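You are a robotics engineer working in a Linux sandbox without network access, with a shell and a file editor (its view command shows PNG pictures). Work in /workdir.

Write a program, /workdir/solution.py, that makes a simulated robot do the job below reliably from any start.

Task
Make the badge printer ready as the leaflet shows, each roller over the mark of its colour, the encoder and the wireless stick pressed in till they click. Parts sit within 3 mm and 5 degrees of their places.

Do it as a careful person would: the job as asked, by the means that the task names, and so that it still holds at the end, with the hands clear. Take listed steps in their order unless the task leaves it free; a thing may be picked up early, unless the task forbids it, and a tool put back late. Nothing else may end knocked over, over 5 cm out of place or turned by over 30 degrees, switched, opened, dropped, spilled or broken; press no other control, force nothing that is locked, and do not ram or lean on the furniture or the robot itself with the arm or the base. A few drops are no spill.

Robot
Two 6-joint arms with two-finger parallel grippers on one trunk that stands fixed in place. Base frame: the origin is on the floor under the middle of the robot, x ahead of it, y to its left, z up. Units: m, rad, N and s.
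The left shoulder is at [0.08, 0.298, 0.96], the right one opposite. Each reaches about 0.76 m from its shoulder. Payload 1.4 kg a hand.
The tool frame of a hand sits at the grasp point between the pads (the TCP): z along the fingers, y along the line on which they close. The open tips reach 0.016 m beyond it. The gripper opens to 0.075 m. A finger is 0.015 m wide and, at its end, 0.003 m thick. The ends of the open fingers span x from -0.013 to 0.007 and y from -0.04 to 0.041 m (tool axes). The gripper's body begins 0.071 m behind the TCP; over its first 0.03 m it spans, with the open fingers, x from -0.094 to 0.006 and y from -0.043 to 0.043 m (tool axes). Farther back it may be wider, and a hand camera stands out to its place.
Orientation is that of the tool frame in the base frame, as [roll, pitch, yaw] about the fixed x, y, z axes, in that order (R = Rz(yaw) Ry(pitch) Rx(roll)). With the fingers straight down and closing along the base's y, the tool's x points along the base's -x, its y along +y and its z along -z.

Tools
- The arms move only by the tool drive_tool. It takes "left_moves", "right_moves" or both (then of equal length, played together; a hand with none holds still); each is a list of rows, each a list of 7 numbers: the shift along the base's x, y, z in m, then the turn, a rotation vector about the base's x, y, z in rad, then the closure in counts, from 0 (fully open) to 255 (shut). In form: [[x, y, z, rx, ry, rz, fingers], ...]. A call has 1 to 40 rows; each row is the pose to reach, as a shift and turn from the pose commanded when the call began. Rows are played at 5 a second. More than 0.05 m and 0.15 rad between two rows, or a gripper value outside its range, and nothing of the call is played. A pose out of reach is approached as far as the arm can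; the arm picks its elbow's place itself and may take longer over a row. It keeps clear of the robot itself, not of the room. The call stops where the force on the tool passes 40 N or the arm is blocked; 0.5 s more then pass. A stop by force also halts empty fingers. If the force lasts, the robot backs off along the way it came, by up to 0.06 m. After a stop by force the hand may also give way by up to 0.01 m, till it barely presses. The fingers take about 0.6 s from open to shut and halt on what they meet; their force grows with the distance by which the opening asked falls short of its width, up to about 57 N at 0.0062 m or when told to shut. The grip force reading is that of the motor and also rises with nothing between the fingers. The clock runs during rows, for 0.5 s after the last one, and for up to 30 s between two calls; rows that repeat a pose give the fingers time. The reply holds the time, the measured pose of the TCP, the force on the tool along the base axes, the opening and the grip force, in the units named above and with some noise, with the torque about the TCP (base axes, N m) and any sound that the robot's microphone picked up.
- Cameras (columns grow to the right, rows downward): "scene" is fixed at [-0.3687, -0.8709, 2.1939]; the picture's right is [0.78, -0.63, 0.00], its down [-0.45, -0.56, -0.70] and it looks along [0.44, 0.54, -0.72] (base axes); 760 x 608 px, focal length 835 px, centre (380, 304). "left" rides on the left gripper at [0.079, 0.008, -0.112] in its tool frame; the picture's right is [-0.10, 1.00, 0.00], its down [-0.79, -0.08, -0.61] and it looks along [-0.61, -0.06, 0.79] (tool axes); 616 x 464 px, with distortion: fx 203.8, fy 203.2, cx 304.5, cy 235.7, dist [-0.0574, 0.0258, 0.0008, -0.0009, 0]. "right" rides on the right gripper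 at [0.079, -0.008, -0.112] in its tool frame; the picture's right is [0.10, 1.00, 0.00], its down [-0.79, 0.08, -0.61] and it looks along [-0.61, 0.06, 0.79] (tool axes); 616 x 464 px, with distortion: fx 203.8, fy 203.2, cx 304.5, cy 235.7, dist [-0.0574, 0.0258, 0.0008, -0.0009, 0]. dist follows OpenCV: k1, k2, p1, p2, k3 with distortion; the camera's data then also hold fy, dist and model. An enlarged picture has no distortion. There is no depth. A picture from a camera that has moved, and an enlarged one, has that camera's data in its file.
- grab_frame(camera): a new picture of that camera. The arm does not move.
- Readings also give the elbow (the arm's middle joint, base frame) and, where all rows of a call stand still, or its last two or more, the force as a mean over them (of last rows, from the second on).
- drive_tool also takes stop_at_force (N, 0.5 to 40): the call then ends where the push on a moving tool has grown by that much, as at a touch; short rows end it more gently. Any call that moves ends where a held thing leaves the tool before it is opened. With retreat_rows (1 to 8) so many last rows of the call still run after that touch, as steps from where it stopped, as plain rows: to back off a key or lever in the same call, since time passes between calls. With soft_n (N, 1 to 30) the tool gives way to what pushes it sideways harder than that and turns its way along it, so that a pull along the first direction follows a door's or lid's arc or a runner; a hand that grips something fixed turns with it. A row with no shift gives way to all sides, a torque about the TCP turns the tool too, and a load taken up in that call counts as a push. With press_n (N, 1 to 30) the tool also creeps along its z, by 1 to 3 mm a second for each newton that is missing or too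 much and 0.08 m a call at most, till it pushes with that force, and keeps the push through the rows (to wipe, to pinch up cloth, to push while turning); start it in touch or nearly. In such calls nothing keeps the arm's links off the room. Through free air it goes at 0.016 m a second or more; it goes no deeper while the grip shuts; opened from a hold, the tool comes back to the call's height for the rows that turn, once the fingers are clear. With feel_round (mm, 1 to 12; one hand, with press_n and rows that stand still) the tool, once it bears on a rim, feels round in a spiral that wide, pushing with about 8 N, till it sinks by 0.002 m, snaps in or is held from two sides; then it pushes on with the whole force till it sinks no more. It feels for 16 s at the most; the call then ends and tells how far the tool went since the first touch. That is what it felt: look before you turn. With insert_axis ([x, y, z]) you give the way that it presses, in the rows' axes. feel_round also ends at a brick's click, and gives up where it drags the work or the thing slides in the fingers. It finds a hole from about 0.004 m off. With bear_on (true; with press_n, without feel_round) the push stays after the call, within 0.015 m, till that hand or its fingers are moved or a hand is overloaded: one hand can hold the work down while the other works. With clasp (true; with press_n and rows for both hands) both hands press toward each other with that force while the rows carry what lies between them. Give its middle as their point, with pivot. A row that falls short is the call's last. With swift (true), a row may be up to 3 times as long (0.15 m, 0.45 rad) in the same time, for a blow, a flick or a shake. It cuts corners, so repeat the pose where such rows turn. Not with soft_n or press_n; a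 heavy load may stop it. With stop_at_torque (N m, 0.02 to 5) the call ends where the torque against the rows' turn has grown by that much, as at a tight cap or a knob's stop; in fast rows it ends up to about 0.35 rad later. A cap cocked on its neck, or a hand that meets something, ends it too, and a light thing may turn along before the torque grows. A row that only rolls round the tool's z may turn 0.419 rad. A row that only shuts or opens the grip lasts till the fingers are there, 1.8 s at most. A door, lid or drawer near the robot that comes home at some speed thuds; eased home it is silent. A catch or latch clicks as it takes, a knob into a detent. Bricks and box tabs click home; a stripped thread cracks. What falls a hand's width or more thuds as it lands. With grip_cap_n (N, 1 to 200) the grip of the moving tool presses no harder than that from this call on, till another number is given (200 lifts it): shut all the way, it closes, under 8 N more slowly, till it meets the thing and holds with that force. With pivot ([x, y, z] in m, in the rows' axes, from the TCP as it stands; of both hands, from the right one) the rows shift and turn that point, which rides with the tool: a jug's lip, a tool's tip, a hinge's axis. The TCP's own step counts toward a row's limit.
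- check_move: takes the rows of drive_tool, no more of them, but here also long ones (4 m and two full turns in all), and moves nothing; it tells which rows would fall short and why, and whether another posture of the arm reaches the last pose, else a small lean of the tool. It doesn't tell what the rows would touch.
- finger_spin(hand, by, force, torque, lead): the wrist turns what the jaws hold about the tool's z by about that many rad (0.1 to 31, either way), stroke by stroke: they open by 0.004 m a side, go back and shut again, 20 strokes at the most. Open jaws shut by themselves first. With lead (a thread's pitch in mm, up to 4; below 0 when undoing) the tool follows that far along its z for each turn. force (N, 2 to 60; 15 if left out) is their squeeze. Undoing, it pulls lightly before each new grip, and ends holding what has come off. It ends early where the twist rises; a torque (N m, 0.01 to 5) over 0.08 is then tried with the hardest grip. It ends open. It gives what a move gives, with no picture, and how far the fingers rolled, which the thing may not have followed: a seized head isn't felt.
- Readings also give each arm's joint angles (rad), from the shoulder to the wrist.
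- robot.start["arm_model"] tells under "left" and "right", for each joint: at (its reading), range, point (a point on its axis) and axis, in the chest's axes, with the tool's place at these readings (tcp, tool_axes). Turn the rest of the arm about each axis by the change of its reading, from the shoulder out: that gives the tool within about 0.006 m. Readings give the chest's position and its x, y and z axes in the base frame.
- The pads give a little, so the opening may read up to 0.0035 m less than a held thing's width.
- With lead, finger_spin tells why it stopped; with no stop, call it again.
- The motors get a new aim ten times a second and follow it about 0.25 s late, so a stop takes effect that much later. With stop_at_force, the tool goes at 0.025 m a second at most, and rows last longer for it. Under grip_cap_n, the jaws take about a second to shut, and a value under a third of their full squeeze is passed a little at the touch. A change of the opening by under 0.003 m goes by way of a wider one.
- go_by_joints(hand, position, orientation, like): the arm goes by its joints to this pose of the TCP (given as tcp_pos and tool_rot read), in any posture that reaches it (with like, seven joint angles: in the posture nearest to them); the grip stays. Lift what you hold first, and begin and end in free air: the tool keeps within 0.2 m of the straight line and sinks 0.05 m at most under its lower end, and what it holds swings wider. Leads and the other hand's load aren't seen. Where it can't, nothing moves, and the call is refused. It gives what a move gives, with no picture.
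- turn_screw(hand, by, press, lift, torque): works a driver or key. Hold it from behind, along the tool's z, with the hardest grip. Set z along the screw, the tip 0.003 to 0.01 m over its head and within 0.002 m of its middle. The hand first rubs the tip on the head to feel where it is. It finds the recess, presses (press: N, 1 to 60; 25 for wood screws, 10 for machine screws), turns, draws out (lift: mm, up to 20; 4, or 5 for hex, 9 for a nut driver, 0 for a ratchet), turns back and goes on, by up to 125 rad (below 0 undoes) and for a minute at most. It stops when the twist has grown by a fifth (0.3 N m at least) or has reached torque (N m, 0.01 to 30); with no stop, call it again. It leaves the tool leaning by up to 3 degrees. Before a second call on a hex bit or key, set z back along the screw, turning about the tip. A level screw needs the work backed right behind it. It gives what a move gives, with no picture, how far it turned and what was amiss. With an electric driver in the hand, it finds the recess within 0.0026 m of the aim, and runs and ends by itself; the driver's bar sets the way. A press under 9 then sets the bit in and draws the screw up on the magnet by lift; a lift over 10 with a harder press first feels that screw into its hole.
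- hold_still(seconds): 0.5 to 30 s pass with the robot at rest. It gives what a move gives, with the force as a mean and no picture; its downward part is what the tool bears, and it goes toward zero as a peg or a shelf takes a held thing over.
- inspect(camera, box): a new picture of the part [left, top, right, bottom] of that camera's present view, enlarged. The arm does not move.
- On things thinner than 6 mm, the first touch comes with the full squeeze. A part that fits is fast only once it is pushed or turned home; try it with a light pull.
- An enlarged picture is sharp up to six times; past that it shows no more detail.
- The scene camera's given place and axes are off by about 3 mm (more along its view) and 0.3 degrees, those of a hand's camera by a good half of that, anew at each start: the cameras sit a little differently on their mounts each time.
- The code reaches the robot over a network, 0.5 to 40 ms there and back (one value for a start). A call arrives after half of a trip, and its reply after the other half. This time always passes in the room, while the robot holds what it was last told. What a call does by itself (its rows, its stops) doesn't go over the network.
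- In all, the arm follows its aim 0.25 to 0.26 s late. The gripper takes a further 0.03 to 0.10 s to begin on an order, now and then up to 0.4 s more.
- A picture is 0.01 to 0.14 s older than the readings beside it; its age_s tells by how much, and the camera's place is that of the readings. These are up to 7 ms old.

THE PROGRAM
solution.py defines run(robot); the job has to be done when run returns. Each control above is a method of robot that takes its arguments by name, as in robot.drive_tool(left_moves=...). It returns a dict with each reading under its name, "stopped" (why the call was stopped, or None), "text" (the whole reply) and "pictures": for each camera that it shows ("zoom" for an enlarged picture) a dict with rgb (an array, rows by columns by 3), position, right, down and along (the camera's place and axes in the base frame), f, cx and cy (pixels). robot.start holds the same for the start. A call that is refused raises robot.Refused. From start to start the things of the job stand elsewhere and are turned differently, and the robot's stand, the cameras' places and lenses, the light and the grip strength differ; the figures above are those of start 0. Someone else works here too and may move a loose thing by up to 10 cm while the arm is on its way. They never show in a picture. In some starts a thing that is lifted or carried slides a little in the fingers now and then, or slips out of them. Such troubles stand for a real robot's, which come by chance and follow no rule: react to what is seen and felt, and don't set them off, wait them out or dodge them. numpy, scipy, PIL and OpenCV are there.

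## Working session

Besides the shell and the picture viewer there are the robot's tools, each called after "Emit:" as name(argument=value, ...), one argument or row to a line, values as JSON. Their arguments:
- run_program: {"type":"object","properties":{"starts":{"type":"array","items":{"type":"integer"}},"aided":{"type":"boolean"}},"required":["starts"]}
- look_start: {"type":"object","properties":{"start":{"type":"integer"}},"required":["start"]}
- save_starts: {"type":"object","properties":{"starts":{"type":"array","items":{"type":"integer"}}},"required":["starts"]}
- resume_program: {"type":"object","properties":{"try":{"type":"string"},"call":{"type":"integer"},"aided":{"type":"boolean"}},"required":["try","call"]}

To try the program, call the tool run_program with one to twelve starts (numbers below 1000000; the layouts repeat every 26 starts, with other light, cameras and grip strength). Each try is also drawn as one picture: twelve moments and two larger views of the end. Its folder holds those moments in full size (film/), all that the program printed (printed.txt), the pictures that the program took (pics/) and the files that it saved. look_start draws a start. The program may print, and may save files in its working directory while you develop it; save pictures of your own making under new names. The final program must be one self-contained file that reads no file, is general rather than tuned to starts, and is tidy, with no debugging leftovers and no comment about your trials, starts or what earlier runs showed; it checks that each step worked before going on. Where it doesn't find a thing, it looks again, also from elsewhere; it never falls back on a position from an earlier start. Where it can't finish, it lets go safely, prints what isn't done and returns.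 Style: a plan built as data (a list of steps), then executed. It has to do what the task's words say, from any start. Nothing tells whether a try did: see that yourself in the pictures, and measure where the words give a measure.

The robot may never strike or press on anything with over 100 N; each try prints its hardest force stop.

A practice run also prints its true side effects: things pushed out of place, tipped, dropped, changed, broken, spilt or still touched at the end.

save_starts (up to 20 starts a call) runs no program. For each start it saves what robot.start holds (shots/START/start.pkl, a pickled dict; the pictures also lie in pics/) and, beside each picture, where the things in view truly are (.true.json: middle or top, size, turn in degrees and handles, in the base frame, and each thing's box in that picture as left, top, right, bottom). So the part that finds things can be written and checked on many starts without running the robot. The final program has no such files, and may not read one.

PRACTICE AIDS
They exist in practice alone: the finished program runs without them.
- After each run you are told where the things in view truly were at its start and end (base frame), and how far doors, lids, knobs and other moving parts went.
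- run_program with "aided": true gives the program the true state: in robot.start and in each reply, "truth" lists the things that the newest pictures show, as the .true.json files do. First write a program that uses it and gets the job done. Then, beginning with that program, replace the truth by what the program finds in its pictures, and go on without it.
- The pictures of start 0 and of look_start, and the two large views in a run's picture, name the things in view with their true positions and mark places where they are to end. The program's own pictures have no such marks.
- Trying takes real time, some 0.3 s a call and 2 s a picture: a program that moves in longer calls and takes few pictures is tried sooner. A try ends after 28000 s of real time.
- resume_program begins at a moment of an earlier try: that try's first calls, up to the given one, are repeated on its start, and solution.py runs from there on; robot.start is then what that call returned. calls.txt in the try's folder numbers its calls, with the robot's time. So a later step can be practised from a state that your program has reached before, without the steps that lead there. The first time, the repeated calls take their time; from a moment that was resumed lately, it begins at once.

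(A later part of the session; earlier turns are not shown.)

```bash
cd /workdir/dev; cat src/f_plan.py; cat src/d_things.py
```

```text
# ---------------------------------------------------------------- choosing grasps

HALF_TURN = spin(2, np.pi)
DETOUR, AWKWARD, HANDY, SNUG = 2.5, 4.0, 0.38, 0.25
PICK_SPARES, PLACE_SPARES = (0.018, 0.012, 0.008), (0.009, 0.005, 0.003)
HAND_CORNERS = np.array([(-96, 43, -62), (-96, -43, -62), (100, 20, -112), (100, -20, -112), (0, 0, 16)]) * MM


def awkwardness(arm, tools, lift):
    """The cost of the arm's postures at some poses of the tool, and of lifting it from there."""
    steep, camera_low = -tools[..., 2, 2], -tools[..., 2, 0]
    fair = (steep > -0.1) & (np.min(tools[..., 2, :3] @ HAND_CORNERS.T, -1) + tools[..., 2, 3] > TABLE)
    cost = np.where(fair, 1.5 * (1 - steep) + np.clip(camera_low - 0.5, 0, None), np.inf)
    cost[fair] += np.maximum(*(strain(arm.joints_for(frame(UP * height) @ tools[fair])) for height in (0, lift)))
    return cost


def jaws(tools, skin):
    """Where the fingers of some tools would meet the skin of a part, along their y."""
    local = carry_each(inv(tools).astype(np.float32), skin) / MM
    x, y, z = np.moveaxis(local, -1, 0)
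    between = (z < FINGER[-1, 0] - 1) & (x < FINGER[-1, 2]) & (x > np.interp(z, FINGER[:, 0], FINGER[:, 1])) & (np.abs(y) < 38)
    return np.array([np.where(between, side * y, -99).max(1) for side in (1, -1)]) * MM


class Grasps:
    """Ways to grip a part, and their costs. Of each there is the tool's pose in the part's axes and the width
    between the pads, first as they meet it and then once it has turned flat against them."""

    def __init__(self, rows):
        self.met, self.met_widths, self.held, self.held_widths, self.costs = (np.array(column) for column in zip(*rows))

    @classmethod
    def of(cls, part, arms=()):
        """The grasps that meet a part's faces squarely, and slewed or banked ones that suit some arms where it is.

        Those cost more that are like a hold with which the part did not go in."""
        most = 90 if part.fell_at is None else 180
        tilts = spin(1, np.arange(-most, most + 1, 5) * DEG) @ np.diag([-1.0, 1, -1, 1]) @ frame(-PAD)
        rows = []
        for point, axis, width, cost, skews in part.holds:
            towards = spin(1, (axis == 2) * np.sign(point[0]) * np.pi / 2)
            squares = frame(point) @ towards @ spin(2, np.array([0, np.pi]) + (axis != 1) * np.pi / 2)[:, None]
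            held = (squares @ tilts).reshape(-1, 4, 4)
            rows += [(tool, width, tool, width, cost) for tool in held]
            if arms and skews:
                slews, banks = np.transpose(skews)[..., None, None]
                met = (squares @ spin(2, slews * DEG) @ spin(0, banks * DEG) @ tilts).reshape(-1, 4, 4)
                costs = np.repeat(cost + 0.8 + np.abs(slews) / 20 + np.abs(banks) / 8, len(held))
                totals = costs + np.min([awkwardness(arm, part.pose @ met, LIFT) for arm in arms], 0)
                chosen = np.argsort(totals)[:min(np.isfinite(totals).sum(), 600)]
                rows += [(met[k] @ frame((0, (a - b) / 2, 0)), max(round(a + b, 3), width) + 0.001, held[k % len(held)], width, costs[k])
                         for k, a, b in zip(chosen, *jaws(met[chosen], part.shape.skin(point, 0.05)))
                         if 0.8 * width < a + b < FULL_GAP - 0.007]
        grasps = cls(rows)
        for bad in part.bad_holds:
            grasps.costs += DETOUR * np.exp(-norm(np.abs(grasps.held[:, :3, 2]) - np.abs(bad[2, :3]), axis=1) / 0.5)
        return grasps


class Station:
    """A pose at which an arm takes or leaves a part, and what each grasp costs there; at a seat, how far the part falls."""

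    def __init__(self, arm, part, grasps, pose, obstacles, taking, cost=0.0, drop=None):
        self.arm, self.part, self.grasps, self.pose, self.obstacles, self.drop = arm, part, grasps, pose, obstacles, drop
        if taking:
            self.tools, self.widths, self.spares, self.own = pose @ grasps.met, grasps.met_widths, PICK_SPARES, [(part.shape, pose)]
        else:
            self.tools, self.widths, self.spares, self.own = pose @ grasps.held, grasps.held_widths, PLACE_SPARES, []
        self.costs = cost + awkwardness(arm, self.tools, LIFT if drop is None else part.guide + 0.012 - drop)
        self.gaps, self.under = np.zeros(len(self.costs)), np.zeros(len(self.costs), bool)

    def roofed(self, chosen, gap):
        """Whether the part lies over a fingertip in some grasps, so that the hand cannot come and go from above."""
        eye = self.pose[:3, 3] + 3 * UP
        rays = carry_each(self.tools[chosen], PAD + np.outer((0.5, -0.5), (0, gap, 0))).reshape(-1, 3) - eye
        return np.any((cast([(self.part.shape, self.pose)], eye, unit(rays))[0] < norm(rays, axis=1)).reshape(-1, 2), 1)

    def examine(self, chosen, least=SNUG):
        """Adds the cost of crowding to some grasps, and settles how wide their fingers open."""
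        chosen = chosen[(self.gaps[chosen] == 0) & np.isfinite(self.costs[chosen])]
        for width in set(self.widths[chosen]):
            some = chosen[self.widths[chosen] == width]
            gaps, joints = np.minimum(width + np.array(self.spares), FULL_GAP), self.arm.joints_for(self.tools[some])
            shares = np.minimum([self.arm.room(joints, gap, self.obstacles + self.own) for gap in gaps],
                                self.arm.room(joints, width, self.obstacles))
            tried = np.where(shares > least, 4 * (1 - shares) ** 2, np.inf) + 0.15 * np.arange(len(gaps))[:, None]
            self.under[some] = self.roofed(some, gaps[0] + 0.003)
            self.costs[some] += tried.min(0) + np.where(self.under[some], 1.0 if self.drop else np.inf, 0)
            self.gaps[some] = gaps[tried.argmin(0)]


class Move:
    """One carrying of a part between two stations, with the grasp that suits both best."""

    def __init__(self, source, target, bound=np.inf):
        self.source, self.target, self.arm, grasps = source, target, source.arm, source.grasps
        while True:
            costs = grasps.costs + source.costs + target.costs
            order = np.argsort(costs)[:20]
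            best, self.cost = order[0], costs[order[0]]
            if self.cost >= bound:
                self.cost = np.inf
                break
            if source.gaps[best] and target.gaps[best]:
                break
            order = order[costs[order] < bound]
            source.examine(order)
            target.examine(order[np.isfinite(source.costs[order])])
        self.met, self.held, self.gap = grasps.met[best], grasps.held[best], source.gaps[best]
        self.met_width, self.held_width = grasps.met_widths[best], grasps.held_widths[best]


def best_move(sources, targets, bound=np.inf):
    best = None
    for source in sources:
        for target in targets:
            if target.arm is source.arm:
                move = Move(source, target, bound)
                if move.cost < bound:
                    best, bound = move, move.cost
    return best


def move_to(sources, spot, bound=np.inf):
    return best_move(sources, [Station(s.arm, s.part, s.grasps, spot, s.obstacles, False) for s in sources], bound)


def seat_stations(arms, part, grasps, obstacles):
    """The part at its seat, either way round, or a little above to be let fall into it."""
    return [Station(arm, part, grasps, shifted(part.seat() @ lean @ flip, UP * drop), obstacles, False, 0.3 * rank + leaning, drop)
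            for rank, drop in enumerate(part.drops) for leaning, lean in enumerate(part.leans)
            for arm in arms for flip in (np.eye(4), HALF_TURN)]


def freedom(part, poses, things, ground, caution=1.0):
    """For poses on the table, all in one stance, the share of its wanted room that a part has; none far from the other things."""
    low, high = part.shape.low, part.shape.high
    outline = np.array(list(product(*(np.linspace(a, b, int((b - a) / 0.02) + 2) for a, b in zip(low, high)))))
    heights = carry(poses[0], outline)[:, 2]
    outlines = carry_each(poses, outline[heights < heights.min() + MM]) + UP * 1.002
    blocks = [(thing.bulk, shifted(thing.pose, UP)) for thing in things if thing is not part]
    edge = cv2.convexHull(ground.astype(np.float32))[:, 0]
    inward = unit((np.roll(edge, -1, 0) - edge) @ [[0, 1], [-1, 0]])
    among = np.all(outlines.mean(1)[:, :2] @ inward.T - np.sum(edge * inward, 1) > 0.6 * caution * norm(high[:2]), 1)
    return np.where(among, room(outlines, 0.0, 0.018 * caution, blocks), -np.inf)


def free_spots(part, things, ground, stances=None):
    """Poses among some points known to be on the table where a part can be set down."""
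    places = list(product(*(np.arange(low, high, 0.025) for low, high in zip(ground.min(0), ground.max(0)))))
    found = []
    for stance in stances or part.stances:
        height = TABLE - part.bottom(stance)
        poses = np.array([frame((x, y, height)) for x, y in places])[:, None] @ spin(2, np.arange(16) * np.pi / 8) @ stance
        poses = poses.reshape(-1, 4, 4)
        found.append(poses[freedom(part, poses, things, ground) >= 1])
    return np.concatenate(found)


def plan_move(part, arms, things, ground, far_ahead=True):
    """The best move toward the seat: straight there, or to a spot on the table for a new grasp."""
    others = [thing for thing in things if thing is not part]
    obstacles = [(thing.shape, thing.pose) for thing in others]
    best, bound = None, np.inf
    square, spots = Grasps.of(part), free_spots(part, others, ground)
    for askew in (False, True):
        grasps = Grasps.of(part, arms) if askew else square
        sources = [Station(arm, part, grasps, part.pose, obstacles, True) for arm in arms]
        best = best_move(sources, seat_stations(arms, part, grasps, obstacles), bound) or best
        bound = best.cost if best else np.inf
        if bound > DETOUR + 0.5:
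            seats = seat_stations(arms, part, square, obstacles)
            best = detour(part, sources, seats, obstacles, spots, bound) or best
        bound = best.cost if best else np.inf
        if bound < AWKWARD:
            break
    if best is None and far_ahead:
        moved = copy(part)
        for moved.pose in handy_spots(part, sources, spots):
            move = move_to(sources, moved.pose)
            if move and plan_move(moved, arms, others, ground, False):
                return move
    return best


def distances(poses, arms):
    """How far out some poses are from the nearest shoulder."""
    return np.min([norm(poses[:, :2, 3] - arm.shoulder[:2, 3], axis=1) for arm in arms], 0)


def handy_spots(part, sources, spots):
    """A few spots within easy reach to which a part may be taken, in each of its stances by turns."""
    costs = hope(sources, spots) + 10 * np.abs(distances(spots, [source.arm for source in sources]) - HANDY)
    spots = spots[np.argsort(costs)[:np.isfinite(costs).sum()]]
    kinds = [spots[spots[:, 2, :3] @ stance[2, :3] > 0.9][::25] for stance in part.stances]
    return [kind[k] for k in range(12) for kind in kinds if k < len(kind)][:12]


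def hope(stations, spots):
    """For each of some spots, the least cost that a move between it and one of the stations may have."""
    least, grasps = np.full(len(spots), np.inf), stations[0].grasps
    for arm in dict.fromkeys(station.arm for station in stations):
        own = [station for station in stations if station.arm is arm]
        for station in own:
            station.examine(np.argsort(grasps.costs + station.costs)[:1500])
        costs = grasps.costs + np.min([np.where(station.gaps, station.costs, np.inf) for station in own], 0)
        order = np.argsort(costs)[:np.isfinite(costs).sum()]
        firsts = np.unique(np.round(grasps.held[order, :3, :3], 2) + 0.0, axis=0, return_index=True)[1]
        for k in order[np.sort(firsts)[:70]]:
            least = np.minimum(least, costs[k] + awkwardness(arm, spots @ grasps.held[k], LIFT))
    return least


def detour(part, sources, seats, obstacles, spots, bound):
    """The best move to one of some spots from which the part can go on to its seat; its cost is that of both."""
    extra = DETOUR + 0.5 * norm(spots[:, :3, 3] - part.pose[:3, 3], axis=1)
    hopes, best = extra + hope(seats, spots), None
    spots, extra, hopes = (column[hopes < bound] for column in (spots, extra, hopes))
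    hopes += hope(sources, spots)
    for count, n in enumerate(np.argsort(hopes)[:400]):
        if hopes[n] >= bound - count / 200:
            break
        onward = best_move([Station(source.arm, part, seats[0].grasps, spots[n], obstacles, True)
                            for source in sources], seats, bound - extra[n])
        there = onward and move_to(sources, spots[n], bound - extra[n] - onward.cost)
        if there:
            best = there
            best.cost = bound = extra[n] + there.cost + onward.cost
    return best


def roomy_spot(arm, things, ground):
    """A pose like that of the part in a hand, at a handy place with much room around it."""
    part = arm.held
    spots = free_spots(part, things, ground)
    rooms = np.min([thing.block.gap(carry(inv(thing.pose), spots[:, :3, 3])) for thing in things if thing is not part], 0)
    costs = np.abs(distances(spots, [arm]) - HANDY) - 4 * np.minimum(rooms, 0.07 + part.shape.radius)
    return frame(spots[costs.argmin(), :3, 3], part.pose[:3, :3]) if len(spots) else part.pose


def plan_release(arm, things, ground, wanted, to_seat):
    """Where an arm can best leave a part as it holds it: at the seat if asked to, or else on the table near a pose.

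    A part that has swung in the fingers may be set down on its edge, with the hand as it was when it took it."""
    part = arm.held
    present, first = (Grasps([(inv(hold), arm.gap) * 2 + (0.0,)]) for hold in (arm.hold, arm.first_hold))
    obstacles = [(thing.shape, thing.pose) for thing in things if thing is not part]

    def best(stations):
        for station in stations:
            station.examine(np.zeros(1, int), 0.0)
        return min((station for station in stations if np.isfinite(station.costs[0])), key=lambda s: s.costs[0], default=None)

    def on_table(grasps, stances=None):
        spots = free_spots(part, things, ground, stances)
        costs = 10 * norm(spots[:, :2, 3] - wanted[:2, 3], axis=1) + 3 * norm(spots[:, :3, :3] - wanted[:3, :3], axis=(1, 2))
        order = np.argsort(costs + awkwardness(arm, spots @ grasps.held[0], LIFT))[:200]
        return best([Station(arm, part, grasps, spots[n], obstacles, False, costs[n]) for n in order])

    seat = best(seat_stations([arm], part, present, obstacles)) if to_seat else None
    return seat or on_table(present) or on_table(first) or on_table(present, [part.stance()])


# ---------------------------------------------------------------- the things of the job
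# All measures in mm. The printer's x points away from its front, its y to the catcher's end.
# A part has the printer's axes when it is in place; its origin is the middle of its bottom.

DECK = 62
HOPPER_Y, CATCHER_Y, ROLLER_Y, SOCKET_X = -131, 130, 26, -48
LEVEL, UPSIDE_DOWN = np.eye(4), spin(0, np.pi)
ON_END, ON_SIDE = ([spin(axis, angle) for angle in (np.pi / 2, -np.pi / 2)] for axis in (0, 1))


def tray(half_x, half_y, height, wall, floor, paint):
    return ([box(half_x, half_y, (0, floor), paint)]
            + [box(x, half_y, (0, height), paint) for x in both((half_x - wall, half_x))]
            + [box(half_x, y, (0, height), paint) for y in both((half_y - wall, half_y))])


def bearings(half_y, notch_y, foot, floor, top, paint):
    """Two walls, each with two bevelled notches for the rollers' axles."""
    a, b, bevel = notch_y - 3.5, notch_y + 3.5, top - 4.1
    middle = [(-a, foot), (a, foot), (a, bevel), (a - 2.9, top), (2.9 - a, top), (-a, bevel)]
    end = np.array([(b, foot), (half_y, foot), (half_y, top), (b + 2.9, top), (b, bevel)])
    return [solid for x in both((30.5, 37.1)) for solid in
            [Solid(outline, 0, x, paint) for outline in (middle, end, end * (-1, 1))]
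            + [box(x, y, (foot, floor), paint) for y in both((a, b))]]


def printer_solids():
    solids = [box(66, 188, (5.6, 56.7), "beige", fillet=6), box(62, 184, (56.7, DECK), "deck", fillet=1.5)]
    solids += [box(26, y, (DECK, DECK + 0.2), paint) for y, paint in zip(both((20, 32)), ("red", "blue"))]
    solids += rim(0, 0, 43.7, 73.6, 2.7, (DECK, DECK + 6.1), (1.5, 3), "black")
    solids += rim(0, 0, 15.3, 9.3, 2.1, (DECK, DECK + 7), (1.2, 2), "grey")
    solids += rim(0, HOPPER_Y, 30.5, 47, 3.2, (DECK, DECK + 9), (2, 4), "grey")
    solids += rim(0, CATCHER_Y, 30.5, 48.5, 3.1, (DECK, DECK + 7), (2, 4), "teal")
    solids += rim(SOCKET_X, CATCHER_Y, 2.6, 6.4, 3, (DECK, DECK + 9), (1, 1), "steel")
    solids += bearings(46, ROLLER_Y, DECK, DECK + 10, DECK + 23, "grey")
    lips = (DECK, DECK + 38)
    for side, y in zip((1, -1), both((56, 68.7))):
        solids += [box(29.4, y, (DECK, DECK + 27), "grey"), Solid(lip(65.4, 3.3, lips, (2.2, 5), side), 0, span(32.7), "grey")]
        solids += [Solid(lip(29.4, 3.3, lips, (2.2, 5), s), 1, y, "grey") for s in (1, -1)]
    solids += [box((-66.2, -66), (-60, 140), (16.8, 46.3), "black"), box((-66.35, -66), (-24, 29), (22.5, 41), "olive")]
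    return solids + [box((-66.2, -66), (-93.9 - 9 * k, -90.1 - 9 * k), (19.7, 43.7), "black") for k in range(8)]


def roller_solids(radius, paint):
    return [rod(0, (0, 0), radius, 28, paint), rod(0, (0, 0), 3, 38, "steel", 8)]


def cassette_solids():
    ribbon = [((-9.5, 9.5), "cyan")] + [(y, "yellow") for y in both((9.5, 28.5))] + [(y, "pink") for y in both((28.5, 36))]
    return (tray(29, 65, 28, 2.5, 1.5, "black") + [box(25.2, y, (1.5, 2), paint) for y, paint in ribbon]
            + [rod(0, (y, 15), 12, 26.5, "purple") for y in (48, -48)])


def hopper_solids():
    return ([box(30, 46.4, (0, 3), "slate")] + [box(30, y, (0, 52), "slate") for y in both((44.4, 46.4))]
            + [box(x, y, (0, 52), "slate") for x in both((28, 30)) for y in both((15.3, 46.4))])


def holds(axis, width, xs, ys, zs, cost=0.0, slews=(), banks=()):
    """Places where the pads may meet a part, closing along one of its axes; the first cost least.

    At need the pads may be off its faces by some degrees, about the upright (slew) or the level (bank)."""
    skews = list(product(*([0] + [side * angle for angle in angles for side in (1, -1)] for angles in (slews, banks))))[1:]
    return [(np.array([x, y, z]) * MM, axis, width * MM, cost + 0.15 * ((xs.index(x) + 1) // 2 + (ys.index(y) + 1) // 2 + zs.index(z)), skews)
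            for x in xs for y in ys for z in zs]


def face(half_x, half_y, z, *paints, y=0):
    """A level rectangle by which a thing can be spotted, and the thing's stance."""
    return np.array([0, y, z]) * MM, np.array([half_x, half_y]) * MM, paints, np.eye(4)


def flank(shape, paints, stance):
    """The face that the pieces of some paints turn upward in some stance."""
    corners = carry(stance, np.concatenate([s.corners for s in shape.solids if PAINT_NAMES[s.paint] in paints]))
    low, high = corners.min(0), corners.max(0)
    return np.r_[(low + high)[:2] / 2, high[2]], (high - low)[:2] / 2, paints, stance


class Thing:
    """Something in the room, the parts that it holds and, once it has been seen, its pose and that sighting's merit."""

    def __init__(self, name, solids, faces, load=(), bulk=None):
        self.name, self.shape, self.faces = name, Shape(solids), faces
        self.block = Shape([box(*zip(self.shape.low / MM, self.shape.high / MM), "table")])
        self.outline, self.bulk = self.block.edges[:, :3], bulk or self.block
        about = self.bulk.edges[:, :3] - self.bulk.middle
        self.core = self.bulk.middle + np.r_[about * (1, 1, 0.4), about * 0.4]
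        self.load = {part: frame(np.array(place) * MM) for part, place in load}
        self.pose, self.merit, self.fell_at = None, 0.0, None

    def loaded(self):
        """The shape and the faces of the thing together with what it holds."""
        places = {part: place if part.pose is None else inv(self.pose) @ part.pose for part, place in self.load.items()}
        solids = [solid.moved(place) for part, place in places.items() for solid in part.shape.solids]
        faces = [(carry(place, centre), *rest) for part, place in places.items() for centre, *rest in part.faces]
        return Shape(self.shape.solids + solids) if solids else self.shape, self.faces + faces

    def correct(self, step):
        if self.pose is not None:
            self.pose = self.pose @ nudge(step)


class Part(Thing):
    """A thing to be fitted to another, and its weight (N).

    It meets its guides at some height over its seat, which catch it from some distance,
    it may be let go at some heights and leaning outward by some degrees, it may take some force to click,
    it may be stood on end or tumble, and a ring may tell its top from its sides."""

    def __init__(self, name, solids, top, weight, base, place, guide, catch, grips,
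                 drops=(0, 3), leans=(0,), click=0, stances=(LEVEL,), tumbles=False, ringed=False):
        super().__init__(name, solids, [top])
        self.weight, self.base, self.place = weight, base, frame(np.array(place) * MM)
        self.guide, self.catch, self.drops = guide * MM, catch * MM, np.array(drops) * MM
        self.leans, self.stances = spin(1, -np.radians(leans)), list(stances)
        self.holds, self.click, self.tumbles = grips, click, tumbles
        self.misses = self.shoves = self.skids = self.refusals = 0
        self.handled, self.bad_holds = False, []
        self.ring_signs = np.zeros(4) if ringed else None

    def seat(self):
        return self.base.pose @ self.place

    def bottom(self, pose):
        return carry(pose, self.shape.corners)[:, 2].min()

    def stance(self):
        """The part's pose in level axes that have their origin under its middle."""
        rotation = max((LEVEL, *ON_END, *ON_SIDE, UPSIDE_DOWN), key=lambda side: side[2, :3] @ self.pose[2, :3])
        stance = rotation @ frame(-self.shape.middle)
        return shifted(stance, -UP * self.bottom(stance))

    def fall(self):
        """From now on the part may lie on other things or, unless it is flat or round, on its side."""
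        if self.fell_at is None and self.tumbles:
            sides = [ON_END[0], ON_SIDE[0]]
            self.faces = self.faces + [flank(self.shape, self.faces[0][2], stance) for stance in sides]
            sides += [] if self.ring_signs is None else [ON_END[1], UPSIDE_DOWN]
            self.stances += [side for side in sides if not any(side is stance for stance in self.stances)]
        self.fell_at = self.pose[:3, 3]


def make_parts(printer):
    knob, wall = dict(slews=(10, 20, 30, 40), banks=(10,)), dict(cost=0.5, slews=(10, 20, 30), banks=(10, 20, 30))
    hopper = Part("hopper", hopper_solids(), face(30, 46.4, 52, "slate"), 0.8, printer, (0, HOPPER_Y, DECK), 9, 2.2,
                  holds(0, 60, (0,), (31, -31), (38,), cost=0.3)
                  + holds(1, 2, (0, 15, -15), (45.4, -45.4), (40,), cost=0.5)
                  + holds(1, 31.1, (27, -27), (30.85, -30.85), (40,), cost=1.5, slews=(10, 20)), tumbles=True)
    return [
        Part("feed roller", roller_solids(11, "red"), face(28, 11, 0, "red"),
             0.3, printer, (0, ROLLER_Y, DECK + 13), 13, 2.4,
             holds(1, 22, (0, 8, -8), (0,), (2, 3.5)) + holds(0, 56, (0,), (0, 4, -4), (10, 11.5), cost=1.5)),
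        Part("cleaning roller", roller_solids(8, "blue"), face(28, 8, 0, "blue"),
             0.2, printer, (0, -ROLLER_Y, DECK + 13), 13, 2.4,
             holds(1, 16, (0, 8, -8), (0,), (1.5, 3)) + holds(0, 56, (0,), (0, 4, -4), (9.5, 11), cost=1.5)),
        Part("encoder", [box(15, 9, (0, 20), "yellow")], face(15, 9, 20, "yellow"), 0.1, printer, (0, 0, DECK), 7, 1.3,
             holds(1, 18, (0,), (0,), (17, 19), **knob) + holds(0, 30, (0,), (0,), (17, 19), **knob)
             + holds(1, 18, (0,), (0,), (10, 4), cost=1.5) + holds(0, 30, (0,), (0,), (10, 4), cost=1.5)
             + holds(2, 20, (2, -2), (0,), (10,), cost=1.5),
             click=10, tumbles=True, ringed=True),
        Part("ribbon cassette", cassette_solids(), face(29, 65, 28, "purple", "yellow", "cyan"),
             0.8, printer, (0, 0, DECK + 27), 11, 2.2,
             holds(0, 58, (0,), (0, 20, -20, 38, -38), (17,))
             + holds(1, 29, (0, 12, -12), (50.5, -50.5), (17,), cost=1.0)),
        Part("hood", [box(43, 73, (0, 62), "teal"), box(7, 28, (59, 80), "black", fillet=3)], face(43, 73, 62, "teal"),
             1.6, printer, (0, 0, DECK), 38, 2.2,
             holds(1, 56, (0,), (0,), (72,)) + holds(0, 14, (0,), (0, 12, -12, 20, -20), (72,), **knob)),
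        hopper,
        Part("card stack", [box(27, 43, (0, 20), "white")], face(27, 43, 20, "white"), 1.2, hopper, (0, 0, 3), 49, 1.1,
             holds(0, 54, (0,), (0, 8, -8, 18, -18, 30, -30), (15.5, 18), slews=(9, 18), banks=(10,))
             + holds(2, 20, (12, -12), (0, 20, -20), (10,), cost=1.0) + holds(2, 20, (20, -20), (0, 5, -5), (10,), cost=1.0),
             drops=(24, 30, 36, 42), leans=(0, 5), stances=[LEVEL, *ON_END, *ON_SIDE], tumbles=True),
        Part("card weight", [box(26, 41, (0, 8), "gold"), box(5, 14, (6, 20), "gold", fillet=1.5)], face(26, 41, 8, "gold"),
             2.9, hopper, (0, 0, 23), 29, 1.8,
             holds(1, 28, (0,), (0,), (17.5,), **knob) + holds(0, 10, (0,), (0,), (17.5,), **knob), drops=(0, 6, 12)),
        Part("hopper lid", [box(27.5, 43.9, (0, 6), "teal"), box(30, 46.4, (6, 8.5), "teal"),
                            box(5, 18, (6.5, 23), "black", fillet=2)], face(30, 46.4, 8.5, "teal"),
             0.5, hopper, (0, 0, 46), 6, 1.1, holds(1, 36, (0,), (0,), (18,), **knob) + holds(0, 10, (0,), (0,), (18,), **knob)),
        Part("catcher", tray(30, 48, 28, 2.6, 2.5, "beige"), face(30, 48, 28, "beige"),
             0.4, printer, (0, CATCHER_Y, DECK), 7, 2.2,
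             holds(0, 60, (0,), (0, 18, -18, 34, -34), (19,))
             + holds(1, 2.6, (0, 15, -15), (46.7, -46.7), (19, 25), **wall)
             + holds(0, 2.6, (28.7, -28.7), (0, 18, -18, 32, -32), (19, 25), **wall)),
        Part("wireless stick", [box(4.5, 9, (9, 38), "orange", fillet=2), box(2.25, 6, (0, 9), "steel")],
             face(4.5, 9, 38, "orange"), 0.1, printer, (SOCKET_X, CATCHER_Y, DECK), 9, 1.3,
             holds(1, 18, (0,), (0,), (28, 33)) + holds(0, 9, (0,), (0,), (28, 33))
             + holds(1, 18, (5, -5), (0,), (28, 33), cost=1.5) + holds(2, 38, (2, -2), (0,), (19,), cost=2.0),
             click=17, stances=ON_END, tumbles=True),
    ]


def make_holders(parts):
    return [
        Thing("roller rest", [box(42, 46, (0, 4), "wood")] + bearings(44, 24, 4, 14, 24, "wood"), [face(42, 46, 4, "wood")],
              [(parts["feed roller"], (0, -24, 17)), (parts["cleaning roller"], (0, 24, 17))]),
        Thing("stick stand", [box(16.5, 14.3, (0, 10), "wood")] + rim(0, 0, 2.6, 6.4, 5.1, (10, 18.5), (2, 2), "wood"),
              [face(16.5, 14.3, 10, "wood")], [(parts["wireless stick"], (0, 0, 10))]),
    ]


def make_printer():
    return Thing("printer", printer_solids(), [face(26, 6, DECK, "red", y=ROLLER_Y), face(26, 6, DECK, "blue", y=-ROLLER_Y)],
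                 bulk=Shape([box(66, 188, (0, DECK), "beige")]))


def make_leaflet():
    return Thing("leaflet", [Solid([(-96, 0), (-92, 0), (60, 263), (56, 265)], 1, span(210), "white")], [])
```

```bash
cd /workdir/dev; cat src/c_vision.py; cat devlog.py rv.py lib.py mkres.sh
```

```text
# ---------------------------------------------------------------- fitting shapes to pictures

def tint(colours):
    """The hue and saturation of colours, whatever their brightness."""
    logs = np.log(colours + np.float32(6))
    return logs - logs.mean(-1, keepdims=True)


PAINT_TINTS = np.nan_to_num(tint(PAINT_RGB * 110))


def likeness(tints, paints, lenience=1.0):
    """How well tints suit paints, from 0 to 1; gloss and shade may weaken a tint."""
    wanted = PAINT_TINTS[paints]
    size = norm(wanted, axis=-1)
    share = np.clip(np.sum(tints * wanted, -1) / (size ** 2 + 1e-6), 0.5, 1.25)
    return 1 / (1 + (norm(tints - share[..., None] * wanted, axis=-1) / (0.26 + 0.1 * size) / lenience) ** 4)


def table_tint(rgb):
    """The commonest tint in the brighter half of a picture."""
    colours = cv2.blur(rgb, (5, 5))[::6, ::6].reshape(-1, 3).astype(np.float32)
    tints = tint(colours[colours.sum(1) >= np.median(colours.sum(1))])
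    best = np.median(tints, 0)
    for width in (0.1, 0.05, 0.03):
        best = np.average(tints, 0, np.exp(-0.5 * np.sum((tints - best) ** 2, 1) / width ** 2) + 1e-9)
    return best


class View:
    """A picture without distortion, the pose of its camera, and the tint that grey has in it."""

    def __init__(self, picture, pose=None, grey=None):
        self.rgb = picture["rgb"]
        self.grey = table_tint(self.rgb) if grey is None else grey
        self.f = picture["f"]
        self.centre = np.array([picture["cx"], picture["cy"]]) - 0.5
        self.size = np.array(self.rgb.shape[1::-1])
        self.pose = camera_pose(picture) if pose is None else pose
        self.soft = cv2.GaussianBlur(self.rgb.astype(np.float32), (0, 0), 0.6)

    def project(self, points):
        """Pixels and depths of points."""
        local = (points - self.pose[:3, 3]) @ self.pose[:3, :3]
        depth = local[..., 2]
        return self.f * local[..., :2] / np.maximum(depth, 1e-4)[..., None] + self.centre, depth

    def rays(self, pixels):
        return unit(np.c_[(pixels - self.centre) / self.f, np.ones(len(pixels))]) @ self.pose[:3, :3].T

    def holds(self, pixels, margin=0):
        return np.all((pixels > margin) & (pixels < self.size - 1 - margin), -1)

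    def sample(self, pixels):
        grid = pixels.reshape(len(pixels), -1, 2).astype(np.float32)
        colours = cv2.remap(self.soft, grid, None, cv2.INTER_LINEAR, borderMode=cv2.BORDER_REPLICATE)
        return colours.reshape(pixels.shape[:-1] + (3,))


def camera_pose(picture):
    u, _, v = np.linalg.svd(np.array([picture["right"], picture["down"], picture["along"]]).T)
    return frame(picture["position"], u @ v)


class Strokes:
    """The short pieces of a shape's edges that a view should show."""

    def __init__(self, view, shape, pose, others=(), length=14.0, most=700):
        self.view = view
        eye = view.pose[:3, 3]
        e = shape.edges
        a, b = carry(pose, e[:, :3]), carry(pose, e[:, 3:6])
        n1, n2 = e[:, 6:9] @ pose[:3, :3].T, e[:, 9:12] @ pose[:3, :3].T
        facing1, facing2 = np.sum(n1 * (eye - a), 1) > 0, np.sum(n2 * (eye - a), 1) > 0
        contour = facing1 != facing2
        (pa, da), (pb, db) = view.project(a), view.project(b)
        keep = contour | (facing1 & facing2 & (e[:, 12] == 0) & (e[:, 13] < 0.7 * MM))
        keep &= (np.minimum(da, db) > 0.02) & (view.holds(pa) | view.holds(pb))
        keep &= norm(pb - pa, axis=1) > 1.5
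        keep = np.flatnonzero(keep)
        pixels = norm(pb - pa, axis=1)[keep]
        length = max(length, pixels.sum() / (2 * most))
        counts = np.maximum(np.round(pixels / length), 1).astype(int)
        index = np.repeat(keep, counts)
        parts = np.repeat(counts, counts)
        share = (np.arange(len(index)) - np.repeat(np.cumsum(counts) - counts, counts) + 0.5) / parts
        points = a[index] + share[:, None] * (b - a)[index]
        tangent = unit((pb - pa)[index])
        normal = np.c_[-tangent[:, 1], tangent[:, 0]]
        at = view.project(points)[0]
        rays = view.rays(np.r_[at, at + 0.4 * normal, at - 0.4 * normal])
        distance, face, paint = (x.reshape((3, len(at)) + x.shape[1:])
                                 for x in cast([(shape, pose), *others], eye, rays))
        own = norm(points - eye, axis=1)
        slack = 0.3 * MM + 4 * own / view.f
        seam = (paint[1] == paint[2]) & (np.sum(face[1] * face[2], 1) > 0.93)
        seam &= np.abs(np.minimum(distance[1], 9) - np.minimum(distance[2], 9)) < slack
        shown = (distance[0] > own - 0.3 * MM) & ~seam & view.holds(at, 3)

        sides = n1[index] + n2[index]
        outward = unit(np.cross((b - a)[index], points - eye))
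        outward *= np.sign(np.sum(outward * sides, 1))[:, None]
        rounding = np.where(contour[index, None], outward - sides, unit(sides) - sides)
        points = points + rounding * (e[index, 13] * (e[index, 12] == 0))[:, None]
        shade = 0.55 + 0.45 * np.clip(face[..., 2], 0, 1)
        colour = PAINT_RGB[paint] * shade[..., None]
        step = np.nan_to_num((colour[1] - colour[2]) / (colour[1] + colour[2]).mean(1, keepdims=True))

        self.points, self.tangent, self.normal = points[shown], tangent[shown], normal[shown]
        self.step = step[shown]
        self.paints, self.known = paint[1:, shown], np.isfinite(distance[1:, shown])
        self.length = (norm(pb - pa, axis=1)[index] / parts)[shown]
        self.weight = np.clip(self.length / length, 0.2, 1.0)
        self.at, depth = view.project(self.points)
        # How each stroke moves in the picture for a nudge of the shape in its own axes.
        rows = np.zeros((len(depth), 2, 3))
        rows[:, 0, 0] = rows[:, 1, 1] = view.f
        rows[:, :, 2] = view.centre - self.at
        rows = rows / depth[:, None, None] @ view.pose[:3, :3].T @ pose[:3, :3]
        local = carry(inv(pose), self.points)
        self.flow = np.concatenate([rows, np.cross(local[:, None], rows)], 2)
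        self.slopes = np.einsum("nk,nkj->nj", self.normal, self.flow)

    def edges(self, reach, keep=5):
        """Offsets and strengths (0 to 1) of the best edges across each stroke."""
        if not len(self.at):
            return np.zeros((2, 0, keep))
        across = np.arange(-reach - 2, reach + 3)
        along = np.linspace(-0.42, 0.42, 7) * self.length[:, None]
        grid = (self.at[:, None, None] + across[None, :, None, None] * self.normal[:, None, None]
                + along[:, None, :, None] * self.tangent[:, None, None])
        profile = self.view.sample(grid).mean(2)
        change = profile[:, 2:] - profile[:, :-2]
        size = norm(change, axis=2) + 1e-6
        left, middle, right = size[:, :-2], size[:, 1:-1], size[:, 2:]
        peak = (middle > left) & (middle >= right)
        place = across[2:-2] + 0.5 * (left - right) / np.minimum(left - 2 * middle + right, -1e-6)
        contrast = middle / (profile[:, 2:-2].mean(2) + 25)
        agreement = np.einsum("nkc,nc->nk", change[:, 1:-1], unit(self.step)) / middle
        trust = np.clip(norm(self.step, axis=1) / 0.5, 0, 0.92)[:, None]
        strength = peak * contrast ** 2 / (contrast ** 2 + 0.07 ** 2)
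        strength *= 1 - trust + trust * np.clip((agreement - 0.1) / 0.65, 0, 1)
        tints = np.pad(tint(profile) - self.view.grey, ((0, 0), (1, 1), (0, 0)), "edge")
        for side, paints, known in zip((tints[:, 6:], tints[:, :-6]), self.paints, self.known):
            strength[known] *= 0.15 + 0.85 * likeness(side[known], paints[known, None])
        best = np.argsort(-strength, 1)[:, :keep]
        return np.take_along_axis(np.where(peak, place, 0), best, 1), np.take_along_axis(strength, best, 1)


class Fit:
    """A fitted pose, what the pictures tell about it, and the share of edges that were seen."""

    def __init__(self, pose, information=None, quality=0.0, count=0.0):
        self.pose, self.quality, self.count = pose, quality, count
        self.information = np.zeros((6, 6)) if information is None else information
        self.merit = quality * count / (count + 3)


def settle(steps, slopes, weight, places, strengths, mean, precision, widths):
    """Improves several guesses of a nudge at once, pulling strokes onto the nearest edges."""
    for width in widths:
        miss = places - (steps @ slopes.T)[:, :, None]
        likely = strengths * np.exp(-0.5 * (miss / width) ** 2)
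        total = likely.sum(2) + 0.12
        pull = weight / total / max(width, 0.8) ** 2
        share = likely.sum(2) * pull
        information = np.einsum("hn,ni,nj->hij", share, slopes, slopes, optimize=True)
        push = ((likely * places).sum(2) * pull) @ slopes + 4 * precision @ mean
        steps = np.linalg.solve(information + 4 * precision, push[..., None])[..., 0]
    away = steps - mean
    score = np.log(total / 0.12) @ weight - 2 * np.einsum("hi,ij,hj->h", away, precision, away)
    return steps, score, information, np.minimum(likely.sum(2), 1)


def align(views, shape, prior, covariance, others=(), start=None, rounds=3, guesses=1500):
    """Fits a shape to the edges in some views, from a prior pose with its covariance."""
    random = np.random.default_rng(0)
    covariance = covariance + spread(0.01, 0.002)
    precision = inv(covariance)
    root = np.linalg.cholesky(covariance)
    fit = Fit(prior if start is None else start)
    for left in range(rounds - 1, -1, -1):
        strokes = [Strokes(view, shape, fit.pose, others) for view in views]
        slopes = np.concatenate([s.slopes for s in strokes])
        weight = np.concatenate([s.weight for s in strokes])
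        if len(slopes) < 6:
            return Fit(fit.pose)
        scale = (0.12, 0.4, 1.0)[min(left, 2)]
        scatter = scale * np.percentile(norm(slopes @ root, axis=1), 75)
        reach = int(np.clip(3 * scatter + 3, 4, 45))
        places, strengths = np.concatenate([s.edges(reach, 4 + reach // 8) for s in strokes], 1)
        steps = np.zeros((1, 6))
        width = np.clip(scatter / 3, 1.2, 5.0)
        if left and scatter > 1.0:
            bins = np.arange(-reach, reach + 1)
            table = (strengths[:, None] * np.exp(-0.5 * ((places[:, None] - bins[:, None]) / width) ** 2)).max(2)
            tried = random.normal(size=(guesses, 6)) @ root.T * scale
            cells = np.clip(np.round(tried @ slopes.T).astype(int) + reach, 0, 2 * reach)
            order = np.argsort(-table[np.arange(len(slopes)), cells] @ weight)
            steps = np.r_[steps, tried[order[:15]]]
        widths = np.r_[np.geomspace(width, 0.8, 6), 0.8]
        steps, score, information, seen = settle(
            steps, slopes, weight, places, strengths, offset(fit.pose, prior), precision, widths)
        best = score.argmax()
        fit = Fit(fit.pose @ nudge(steps[best]), information[best] / 4,
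                  seen[best] @ weight / weight.sum(), seen[best] @ weight)
    return fit


def align_widely(views, shape, prior, covariance, others):
    """Like align, for a doubt so wide that it takes several starts."""
    starts = np.random.default_rng(0).multivariate_normal(np.zeros(6), covariance, 14)
    return max((align(views, shape, prior, covariance, others, start=prior @ nudge(start), rounds=4) for start in starts),
               key=lambda fit: fit.merit)

# ======== development only
import pickle, time, traceback, sys
np.set_printoptions(precision=2,suppress=True,linewidth=200)
_out=open('log.txt','w'); say=print
def log(*a): say(*a,file=_out,flush=True)
def print(*a):
    if str(a[0]).startswith('Stopped'): log(traceback.format_exc()); say(traceback.format_exc()[-400:])
    log('SAY',*a); say('t%d'%LOG['time'],str(a[0])[:110])
SC=np.r_[[1/MM]*3,[1/DEG]*3]
LOG=dict(n=0,fits=[],moves=[],calls=0,time=0,rounds=[])
def f6(v): return '['+' '.join('%.1f'%x for x in v)+']'
def wrap(cls,name,after):
    old=getattr(cls,name)
    def new(self,*a,**k):
        r=old(self,*a,**k); after(self,r,*a,**k); return r
    setattr(cls,name,new)
wrap(Job,'__init__',lambda s,r,robot: LOG.update(job=s))
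def _pic(self,r,box): LOG['n']+=1; r.n=LOG['n']
wrap(Arm,'picture',_pic)
_align=align
def align(views,shape,prior,cov,others=(),**k):
    fit=_align(views,shape,prior,cov,others,**k)
    who=sys._getframe(1); who=(who.f_back if who.f_code.co_name.startswith('<') else who).f_code.co_name
    if who in ('sightings','search_leaflet','max','align_widely'): return fit
    job=LOG['job']; names={id(t.shape):t.name for t in job.stock}; names[id(HAND_BODY)]='body'
    for g in range(77): names[id(fingers(g))]=g
    nm=names.get(id(shape)) or next((h.name for h in job.holders if shape.solids[0] is h.shape.solids[0]),'?'); n=getattr(views[0],'n',0)
    if fit.count: log('    pic%d %s q%.2f n%d d%s sd%s'%(n,nm,fit.quality,fit.count,f6(offset(prior,fit.pose)*SC),f6(np.sqrt(np.diag(cov))*SC)))
    LOG['fits'].append(dict(n=n,name=nm,who=who,cam=views[0].pose,grey=views[0].grey,prior=prior,cov=cov,others=[(names.get(id(s)),T) for s,T in others],pose=fit.pose,q=fit.quality))
    return fit
_aw=align_widely
def align_widely(views,shape,prior,cov,others):
    fit=_aw(views,shape,prior,cov,others)
    if fit.count: log('    pic%d WIDE q%.2f n%d d%s sd%s'%(getattr(views[0],'n',0),fit.quality,fit.count,f6(offset(prior,fit.pose)*SC),f6(np.sqrt(np.diag(cov))*SC)))
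    return fit
def _study(self,r,views):
    log('ROUND',[v.n for a,v in views],' '.join('%s%.2f'%(t.name.split()[-1][:4],t.merit) for t in self.stock if t.merit and t not in self.fitted))
    LOG['rounds'].append(dict(views=[dict(n=v.n,arm=a.name,cam=a.tool@a.mount,tool=a.tool,grey=a.grey,motors=a.motors,mount=a.mount) for a,v in views],poses={t.name:t.pose for t in self.things()}))
wrap(Bench,'study',_study)
wrap(Bench,'survey',lambda s,r: log('FOUND',', '.join('%s %s'%(t.name,f6([*t.pose[:2,3]/MM,heading(t.pose)/DEG])) for t in s.things())))
_follow=Arm.follow
def follow(self,route,pace,push=None,urge=0.0):
    free=pace!=.004
    q0=self.joints.copy(); sag=self.sag.copy(); st=self.sticking.copy(); r=_follow(self,route,pace,push,urge)
    T=self.frames(route[-1])[-1]; way=np.sign(route[-1]-route[-2])
    LOG['moves'].append(dict(arm=self.name,q0=q0,want=route[-1],got=self.joints.copy(),motors=self.motors.copy(),way=way,sag=sag,st=st,free=free,pace=pace,held=self.held and self.held.name,n=LOG['n']))
    log('  %s p%d%s dq%s miss%s mm%s gap%.1f t%.0f c%d'%(self.name[0],pace/MM,'' if push is None else ' push%d'%-push[2],f6((route[-1]-q0)/DEG),f6((self.joints-route[-1])/DEG),f6((self.tool[:3,3]-T[:3,3])/MM),self.gap/MM,LOG['time'],LOG['calls']),
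          'REL'+f6(offset(self.held.seat(),self.held.pose)*SC) if self.held and norm(self.held.pose[:2,3]-self.held.seat()[:2,3])<.03 else '')
    return r
Arm.follow=follow
def _call(self,reply,control,**k):
    LOG['calls']+=1; LOG['time']=reply.get('time',LOG['time'])
    x=[l for l in reply.get('text','').split('\n') if not l.startswith(('left','right','time','chest','stops so far'))]
    if control!='inspect' and (x or reply.get('stopped')): log('   !!',x)
wrap(Arm,'call',_call)
wrap(Arm,'set_fingers',lambda s,r,o: log('  fingers %.1f -> %.1f'%(o/MM,s.gap/MM)))
_plan=plan_move
def plan_move(part,*a):
    t0=time.time(); m=_plan(part,*a)
    if m is None: log('PLAN',part.name,'none'); return m
    d=lambda T: 'tilt%d%s q%s'%(np.arccos(-T[2,2])/DEG+.5,'du'[int(T[2,0]>0)],np.round(m.arm.joints_for(T)/DEG).astype(int))
    sk=' skew%d/%d'%((np.arctan2(m.met[1,1],m.met[0,1])/DEG+45.5)%90-45,round(np.arcsin(m.met[2,1])/DEG)) if m.met_width!=m.held_width else ''
    log('PLAN',part.name,m.arm.name,'cost%.1f w%d gap %d%s'%(m.cost,m.met_width/MM+.5,m.gap/MM,sk),d(m.source.pose@m.met),'->',d(m.target.pose@m.held),'to',f6(m.target.pose[:3,3]*1000),'STAND'*int(m.target.pose[2,2]<.5),'c%d'%LOG['calls'],'%.1fs'%(time.time()-t0))
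    return m
_rel=plan_release
def plan_release(arm,*a):
    s=_rel(arm,*a); log('RELEASE',s and 'cost%.1f gap%d drop%s at%s'%(s.costs[0],s.gaps[0]/MM,s.drop,f6([*s.pose[:2,3]/MM,heading(s.pose)/DEG])),'wanted',f6([*a[2][:2,3]/MM,heading(a[2])/DEG]))
    if a[3] and (s is None or s.drop is None): say('t%d'%LOG['time'],'regrasp',arm.held.name)
    return s
def _seated(self,r,arm,part):
    T=part.seat()@half_turns(part.seat(),part.pose); d=offset(T,part.pose)*SC; log('DONE',part.name,r,f6(d),'t%d'%LOG['time'])
wrap(Job,'is_seated',_seated)
_run=run
def run(robot):
    try: _run(robot)
    except Exception: say(traceback.format_exc()[-600:])
    finally: pickle.dump({k:v for k,v in LOG.items() if k!='job'},open('log.pkl','wb'))
_shv=plan_shove
def plan_shove(part,*a):
    t0=time.time(); r=_shv(part,*a)
    if r is None: log('SHOVE none'); return r
    sh,arm,tool=r; T=part.pose@tool; E=part.pose@sh.poses[-1]
    log('SHOVE',part.name,arm.name,'side' if sh.depth else 'top','from',f6([*part.pose[:2,3]/MM,heading(part.pose)/DEG]),'to',f6([*E[:2,3]/MM,heading(E)/DEG]),'at',f6(sh.point/MM),'tilt%d'%(np.arccos(-T[2,2])/DEG),np.round(arm.joints_for(T)/DEG),'c%d'%LOG['calls'],'%.0fs'%(time.time()-t0))
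    return r
wrap(Job,'shove',lambda s,r,part,*a: log('SHOVED',f6([*part.pose[:2,3]/MM,heading(part.pose)/DEG])))
# ---- snapshots for resuming
ARM_KEYS='aim motors lens grey mount sticking sag gap opening grip angles adrift errors'.split()
THING_KEYS='pose merit fell_at handled misses shoves skids refusals ring_signs'.split()
def snapshot(job):
    return dict(calls=LOG['calls'],cov=job.belief.covariance.copy(),slots={m.name:s for m,s in job.belief.slots.items()},ground=job.ground,
        arms={a.name:{k:copy(getattr(a,k)) for k in ARM_KEYS} for a in job.arms},
        things={t.name:dict({k:copy(getattr(t,k)) for k in THING_KEYS if hasattr(t,k)},load={p.name:v for p,v in t.load.items()}) for t in job.stock})
def restore(job,s):
    by={m.name:m for m in job.stock+job.arms}
    job.belief.covariance,job.belief.slots,job.ground=s['cov'],{by[n]:v for n,v in s['slots'].items()},s['ground']
    for n,d in s['things'].items():
        t=by[n]; t.load.clear(); t.load.update({by[p]:v for p,v in d.pop('load').items()})
        if d.get('fell_at') is not None and hasattr(t,'fall'): t.pose=np.eye(4); t.fall()
        vars(t).update(d)
    for n,d in s['arms'].items(): vars(by[n]).update(d); by[n].correct(0)
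_expose=Job.expose
def expose(self,part):
    if not any(a.held for a in self.arms): LOG.setdefault('snaps',{})[LOG['calls']]=dict(snapshot(self),part=part.name)
    return _expose(self,part)
Job.expose=expose
RESUME=None
def resume(robot):
    folder,call,first,last=RESUME
    class Dummy: start=pickle.load(open('/workdir/shots/0/start.pkl','rb'))
    job=Job(Dummy)
    for a in job.arms: a.robot=robot
    restore(job,pickle.load(open('/workdir/runs/%s/log.pkl'%folder,'rb'))['snaps'][call]); LOG['calls']=call
    try:
        for _,action,*arguments in PLAN[first:last]: action(job,*arguments)
    except (Trouble,Stuck) as t: print('Stopped',t)
    job.withdraw()
def run(robot):
    try: (resume if RESUME else _run)(robot)
    except Exception: say(traceback.format_exc()[-600:])
    finally: pickle.dump({k:v for k,v in LOG.items() if k!='job'},open('log.pkl','wb'))
# review of a run: python rv.py RUN pic[:name] ...
from lib import *
def shapes():
    pr=make_printer(); ps=make_parts(pr); S={t.name:t.shape for t in [pr,make_leaflet()]+ps+make_holders({p.name:p for p in ps})}; S['body']=HAND_BODY
    for g in range(77): S[g]=fingers(g)
    return S
SH=shapes()
def rundir(r): return '/workdir/runs/'+r if os.path.isdir('/workdir/runs/'+r) else sorted(glob.glob('/workdir/runs/%s*'%r))[0]
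def load(r):
    d=rundir(r); L=pickle.load(open(d+'/log.pkl','rb')); L['pics']=sorted(glob.glob(d+'/pics/*_zoom.png'),key=lambda p:int(os.path.basename(p).split('_')[0])); return L
def view_of(L,f): return View(loadpic(L['pics'][f['n']-1]),f['cam'],f.get('grey'))
def others_of(f): return [(SH[n],T) for n,T in f['others'] if n in SH]
if __name__=='__main__':
    L=load(sys.argv[1]); ims=[]
    for a in sys.argv[2:]:
        n=int(a.rstrip('r')); fs=[f for f in L['fits'] if f['n']==n]
        if not fs or a.endswith('r'): ims.append(cv2.imread(L['pics'][n-1])); continue
        v=view_of(L,fs[0]); im=np.clip(v.rgb[...,::-1]*(200/np.percentile(v.rgb,97)),0,255).astype(np.uint8).copy()
        fs=list({f['name']:f for f in fs[::-1] if f['name'] in SH}.values())
        for i,f in enumerate(fs):
            s=Strokes(View(loadpic(L['pics'][n-1]),f['cam'],f.get('grey')),SH[f['name']],f['pose'],others_of(f))
            for p,t,l in zip(s.at,s.tangent,s.length):
                cv2.line(im,tuple(int(x) for x in (p-t*l*.25)*16),tuple(int(x) for x in (p+t*l*.25)*16),[(0,255,0),(255,0,255),(0,255,255),(255,255,0)][i%4],1,cv2.LINE_AA,4)
        cv2.putText(im,a,(4,16),0,.6,(255,255,255),2); ims.append(im)
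    ims=[cv2.resize(i,(616,462)) for i in ims]
    while len(ims)%2 and len(ims)>1: ims.append(ims[0]*0)
    cv2.imwrite('ov.png',np.vstack([np.hstack(ims[i:i+2]) for i in range(0,len(ims),2)]))
import glob,json,pickle,os,sys,time
_d=os.path.dirname(os.path.abspath(__file__))
for _f in sorted(glob.glob(_d+'/src/*.py')): exec(compile(open(_f).read(),_f,'exec'))
from mont import mont
np.set_printoptions(precision=2,suppress=True,linewidth=170)
def loadpic(path):
    p=json.load(open(path[:-4]+'.json')); p['rgb']=cv2.imread(path)[...,::-1].copy(); return p
def draw(view,items,others=(),k=1,gain=1.0,col=None):
    im=np.clip(view.rgb[...,::-1]*gain,0,255).astype(np.uint8)
    im=cv2.resize(im,None,fx=k,fy=k,interpolation=cv2.INTER_CUBIC)
    for i,(sh,T) in enumerate(items):
        s=Strokes(view,sh,T,[x for j,x in enumerate(items) if j!=i]+list(others))
        for a,t,l in zip(s.at,s.tangent,s.length):
            p=((a-t*l*.25+.5)*k-.5)*16;q=((a+t*l*.25+.5)*k-.5)*16
            cv2.line(im,tuple(int(x) for x in p),tuple(int(x) for x in q),col or [(0,255,0),(255,0,255),(0,255,255),(255,255,0)][i%4],1,cv2.LINE_AA,4)
    return im
def restore(job,s):
    by={m.name:m for m in job.stock+job.arms}
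    job.belief.covariance,job.belief.slots,job.ground=s['cov'],{by[n]:v for n,v in s['slots'].items()},s['ground']
    for n,d in s['things'].items():
        d=dict(d); t=by[n]; t.load.clear(); t.load.update({by[p]:v for p,v in d.pop('load').items()})
        if d.get('fell_at') is not None and hasattr(t,'fall'): t.pose=np.eye(4); t.fall()
        vars(t).update(d)
    for n,d in s['arms'].items(): vars(by[n]).update(d); by[n].correct(0)
def snap(run,call):
    class Dummy: start=pickle.load(open('/workdir/shots/0/start.pkl','rb'))
    job=Job(Dummy); L=pickle.load(open('/workdir/runs/%s/log.pkl'%run,'rb')); restore(job,L['snaps'][call]); return job,L
#!/bin/bash
# usage: mkres.sh RUN CALL FIRST LAST [python]
cd /workdir/dev; ./mk.sh devlog.py; printf "RESUME=('%s',%s,%s,%s)\n%s\n" "$1" $2 $3 $4 "$5" >> ../solution.py
```

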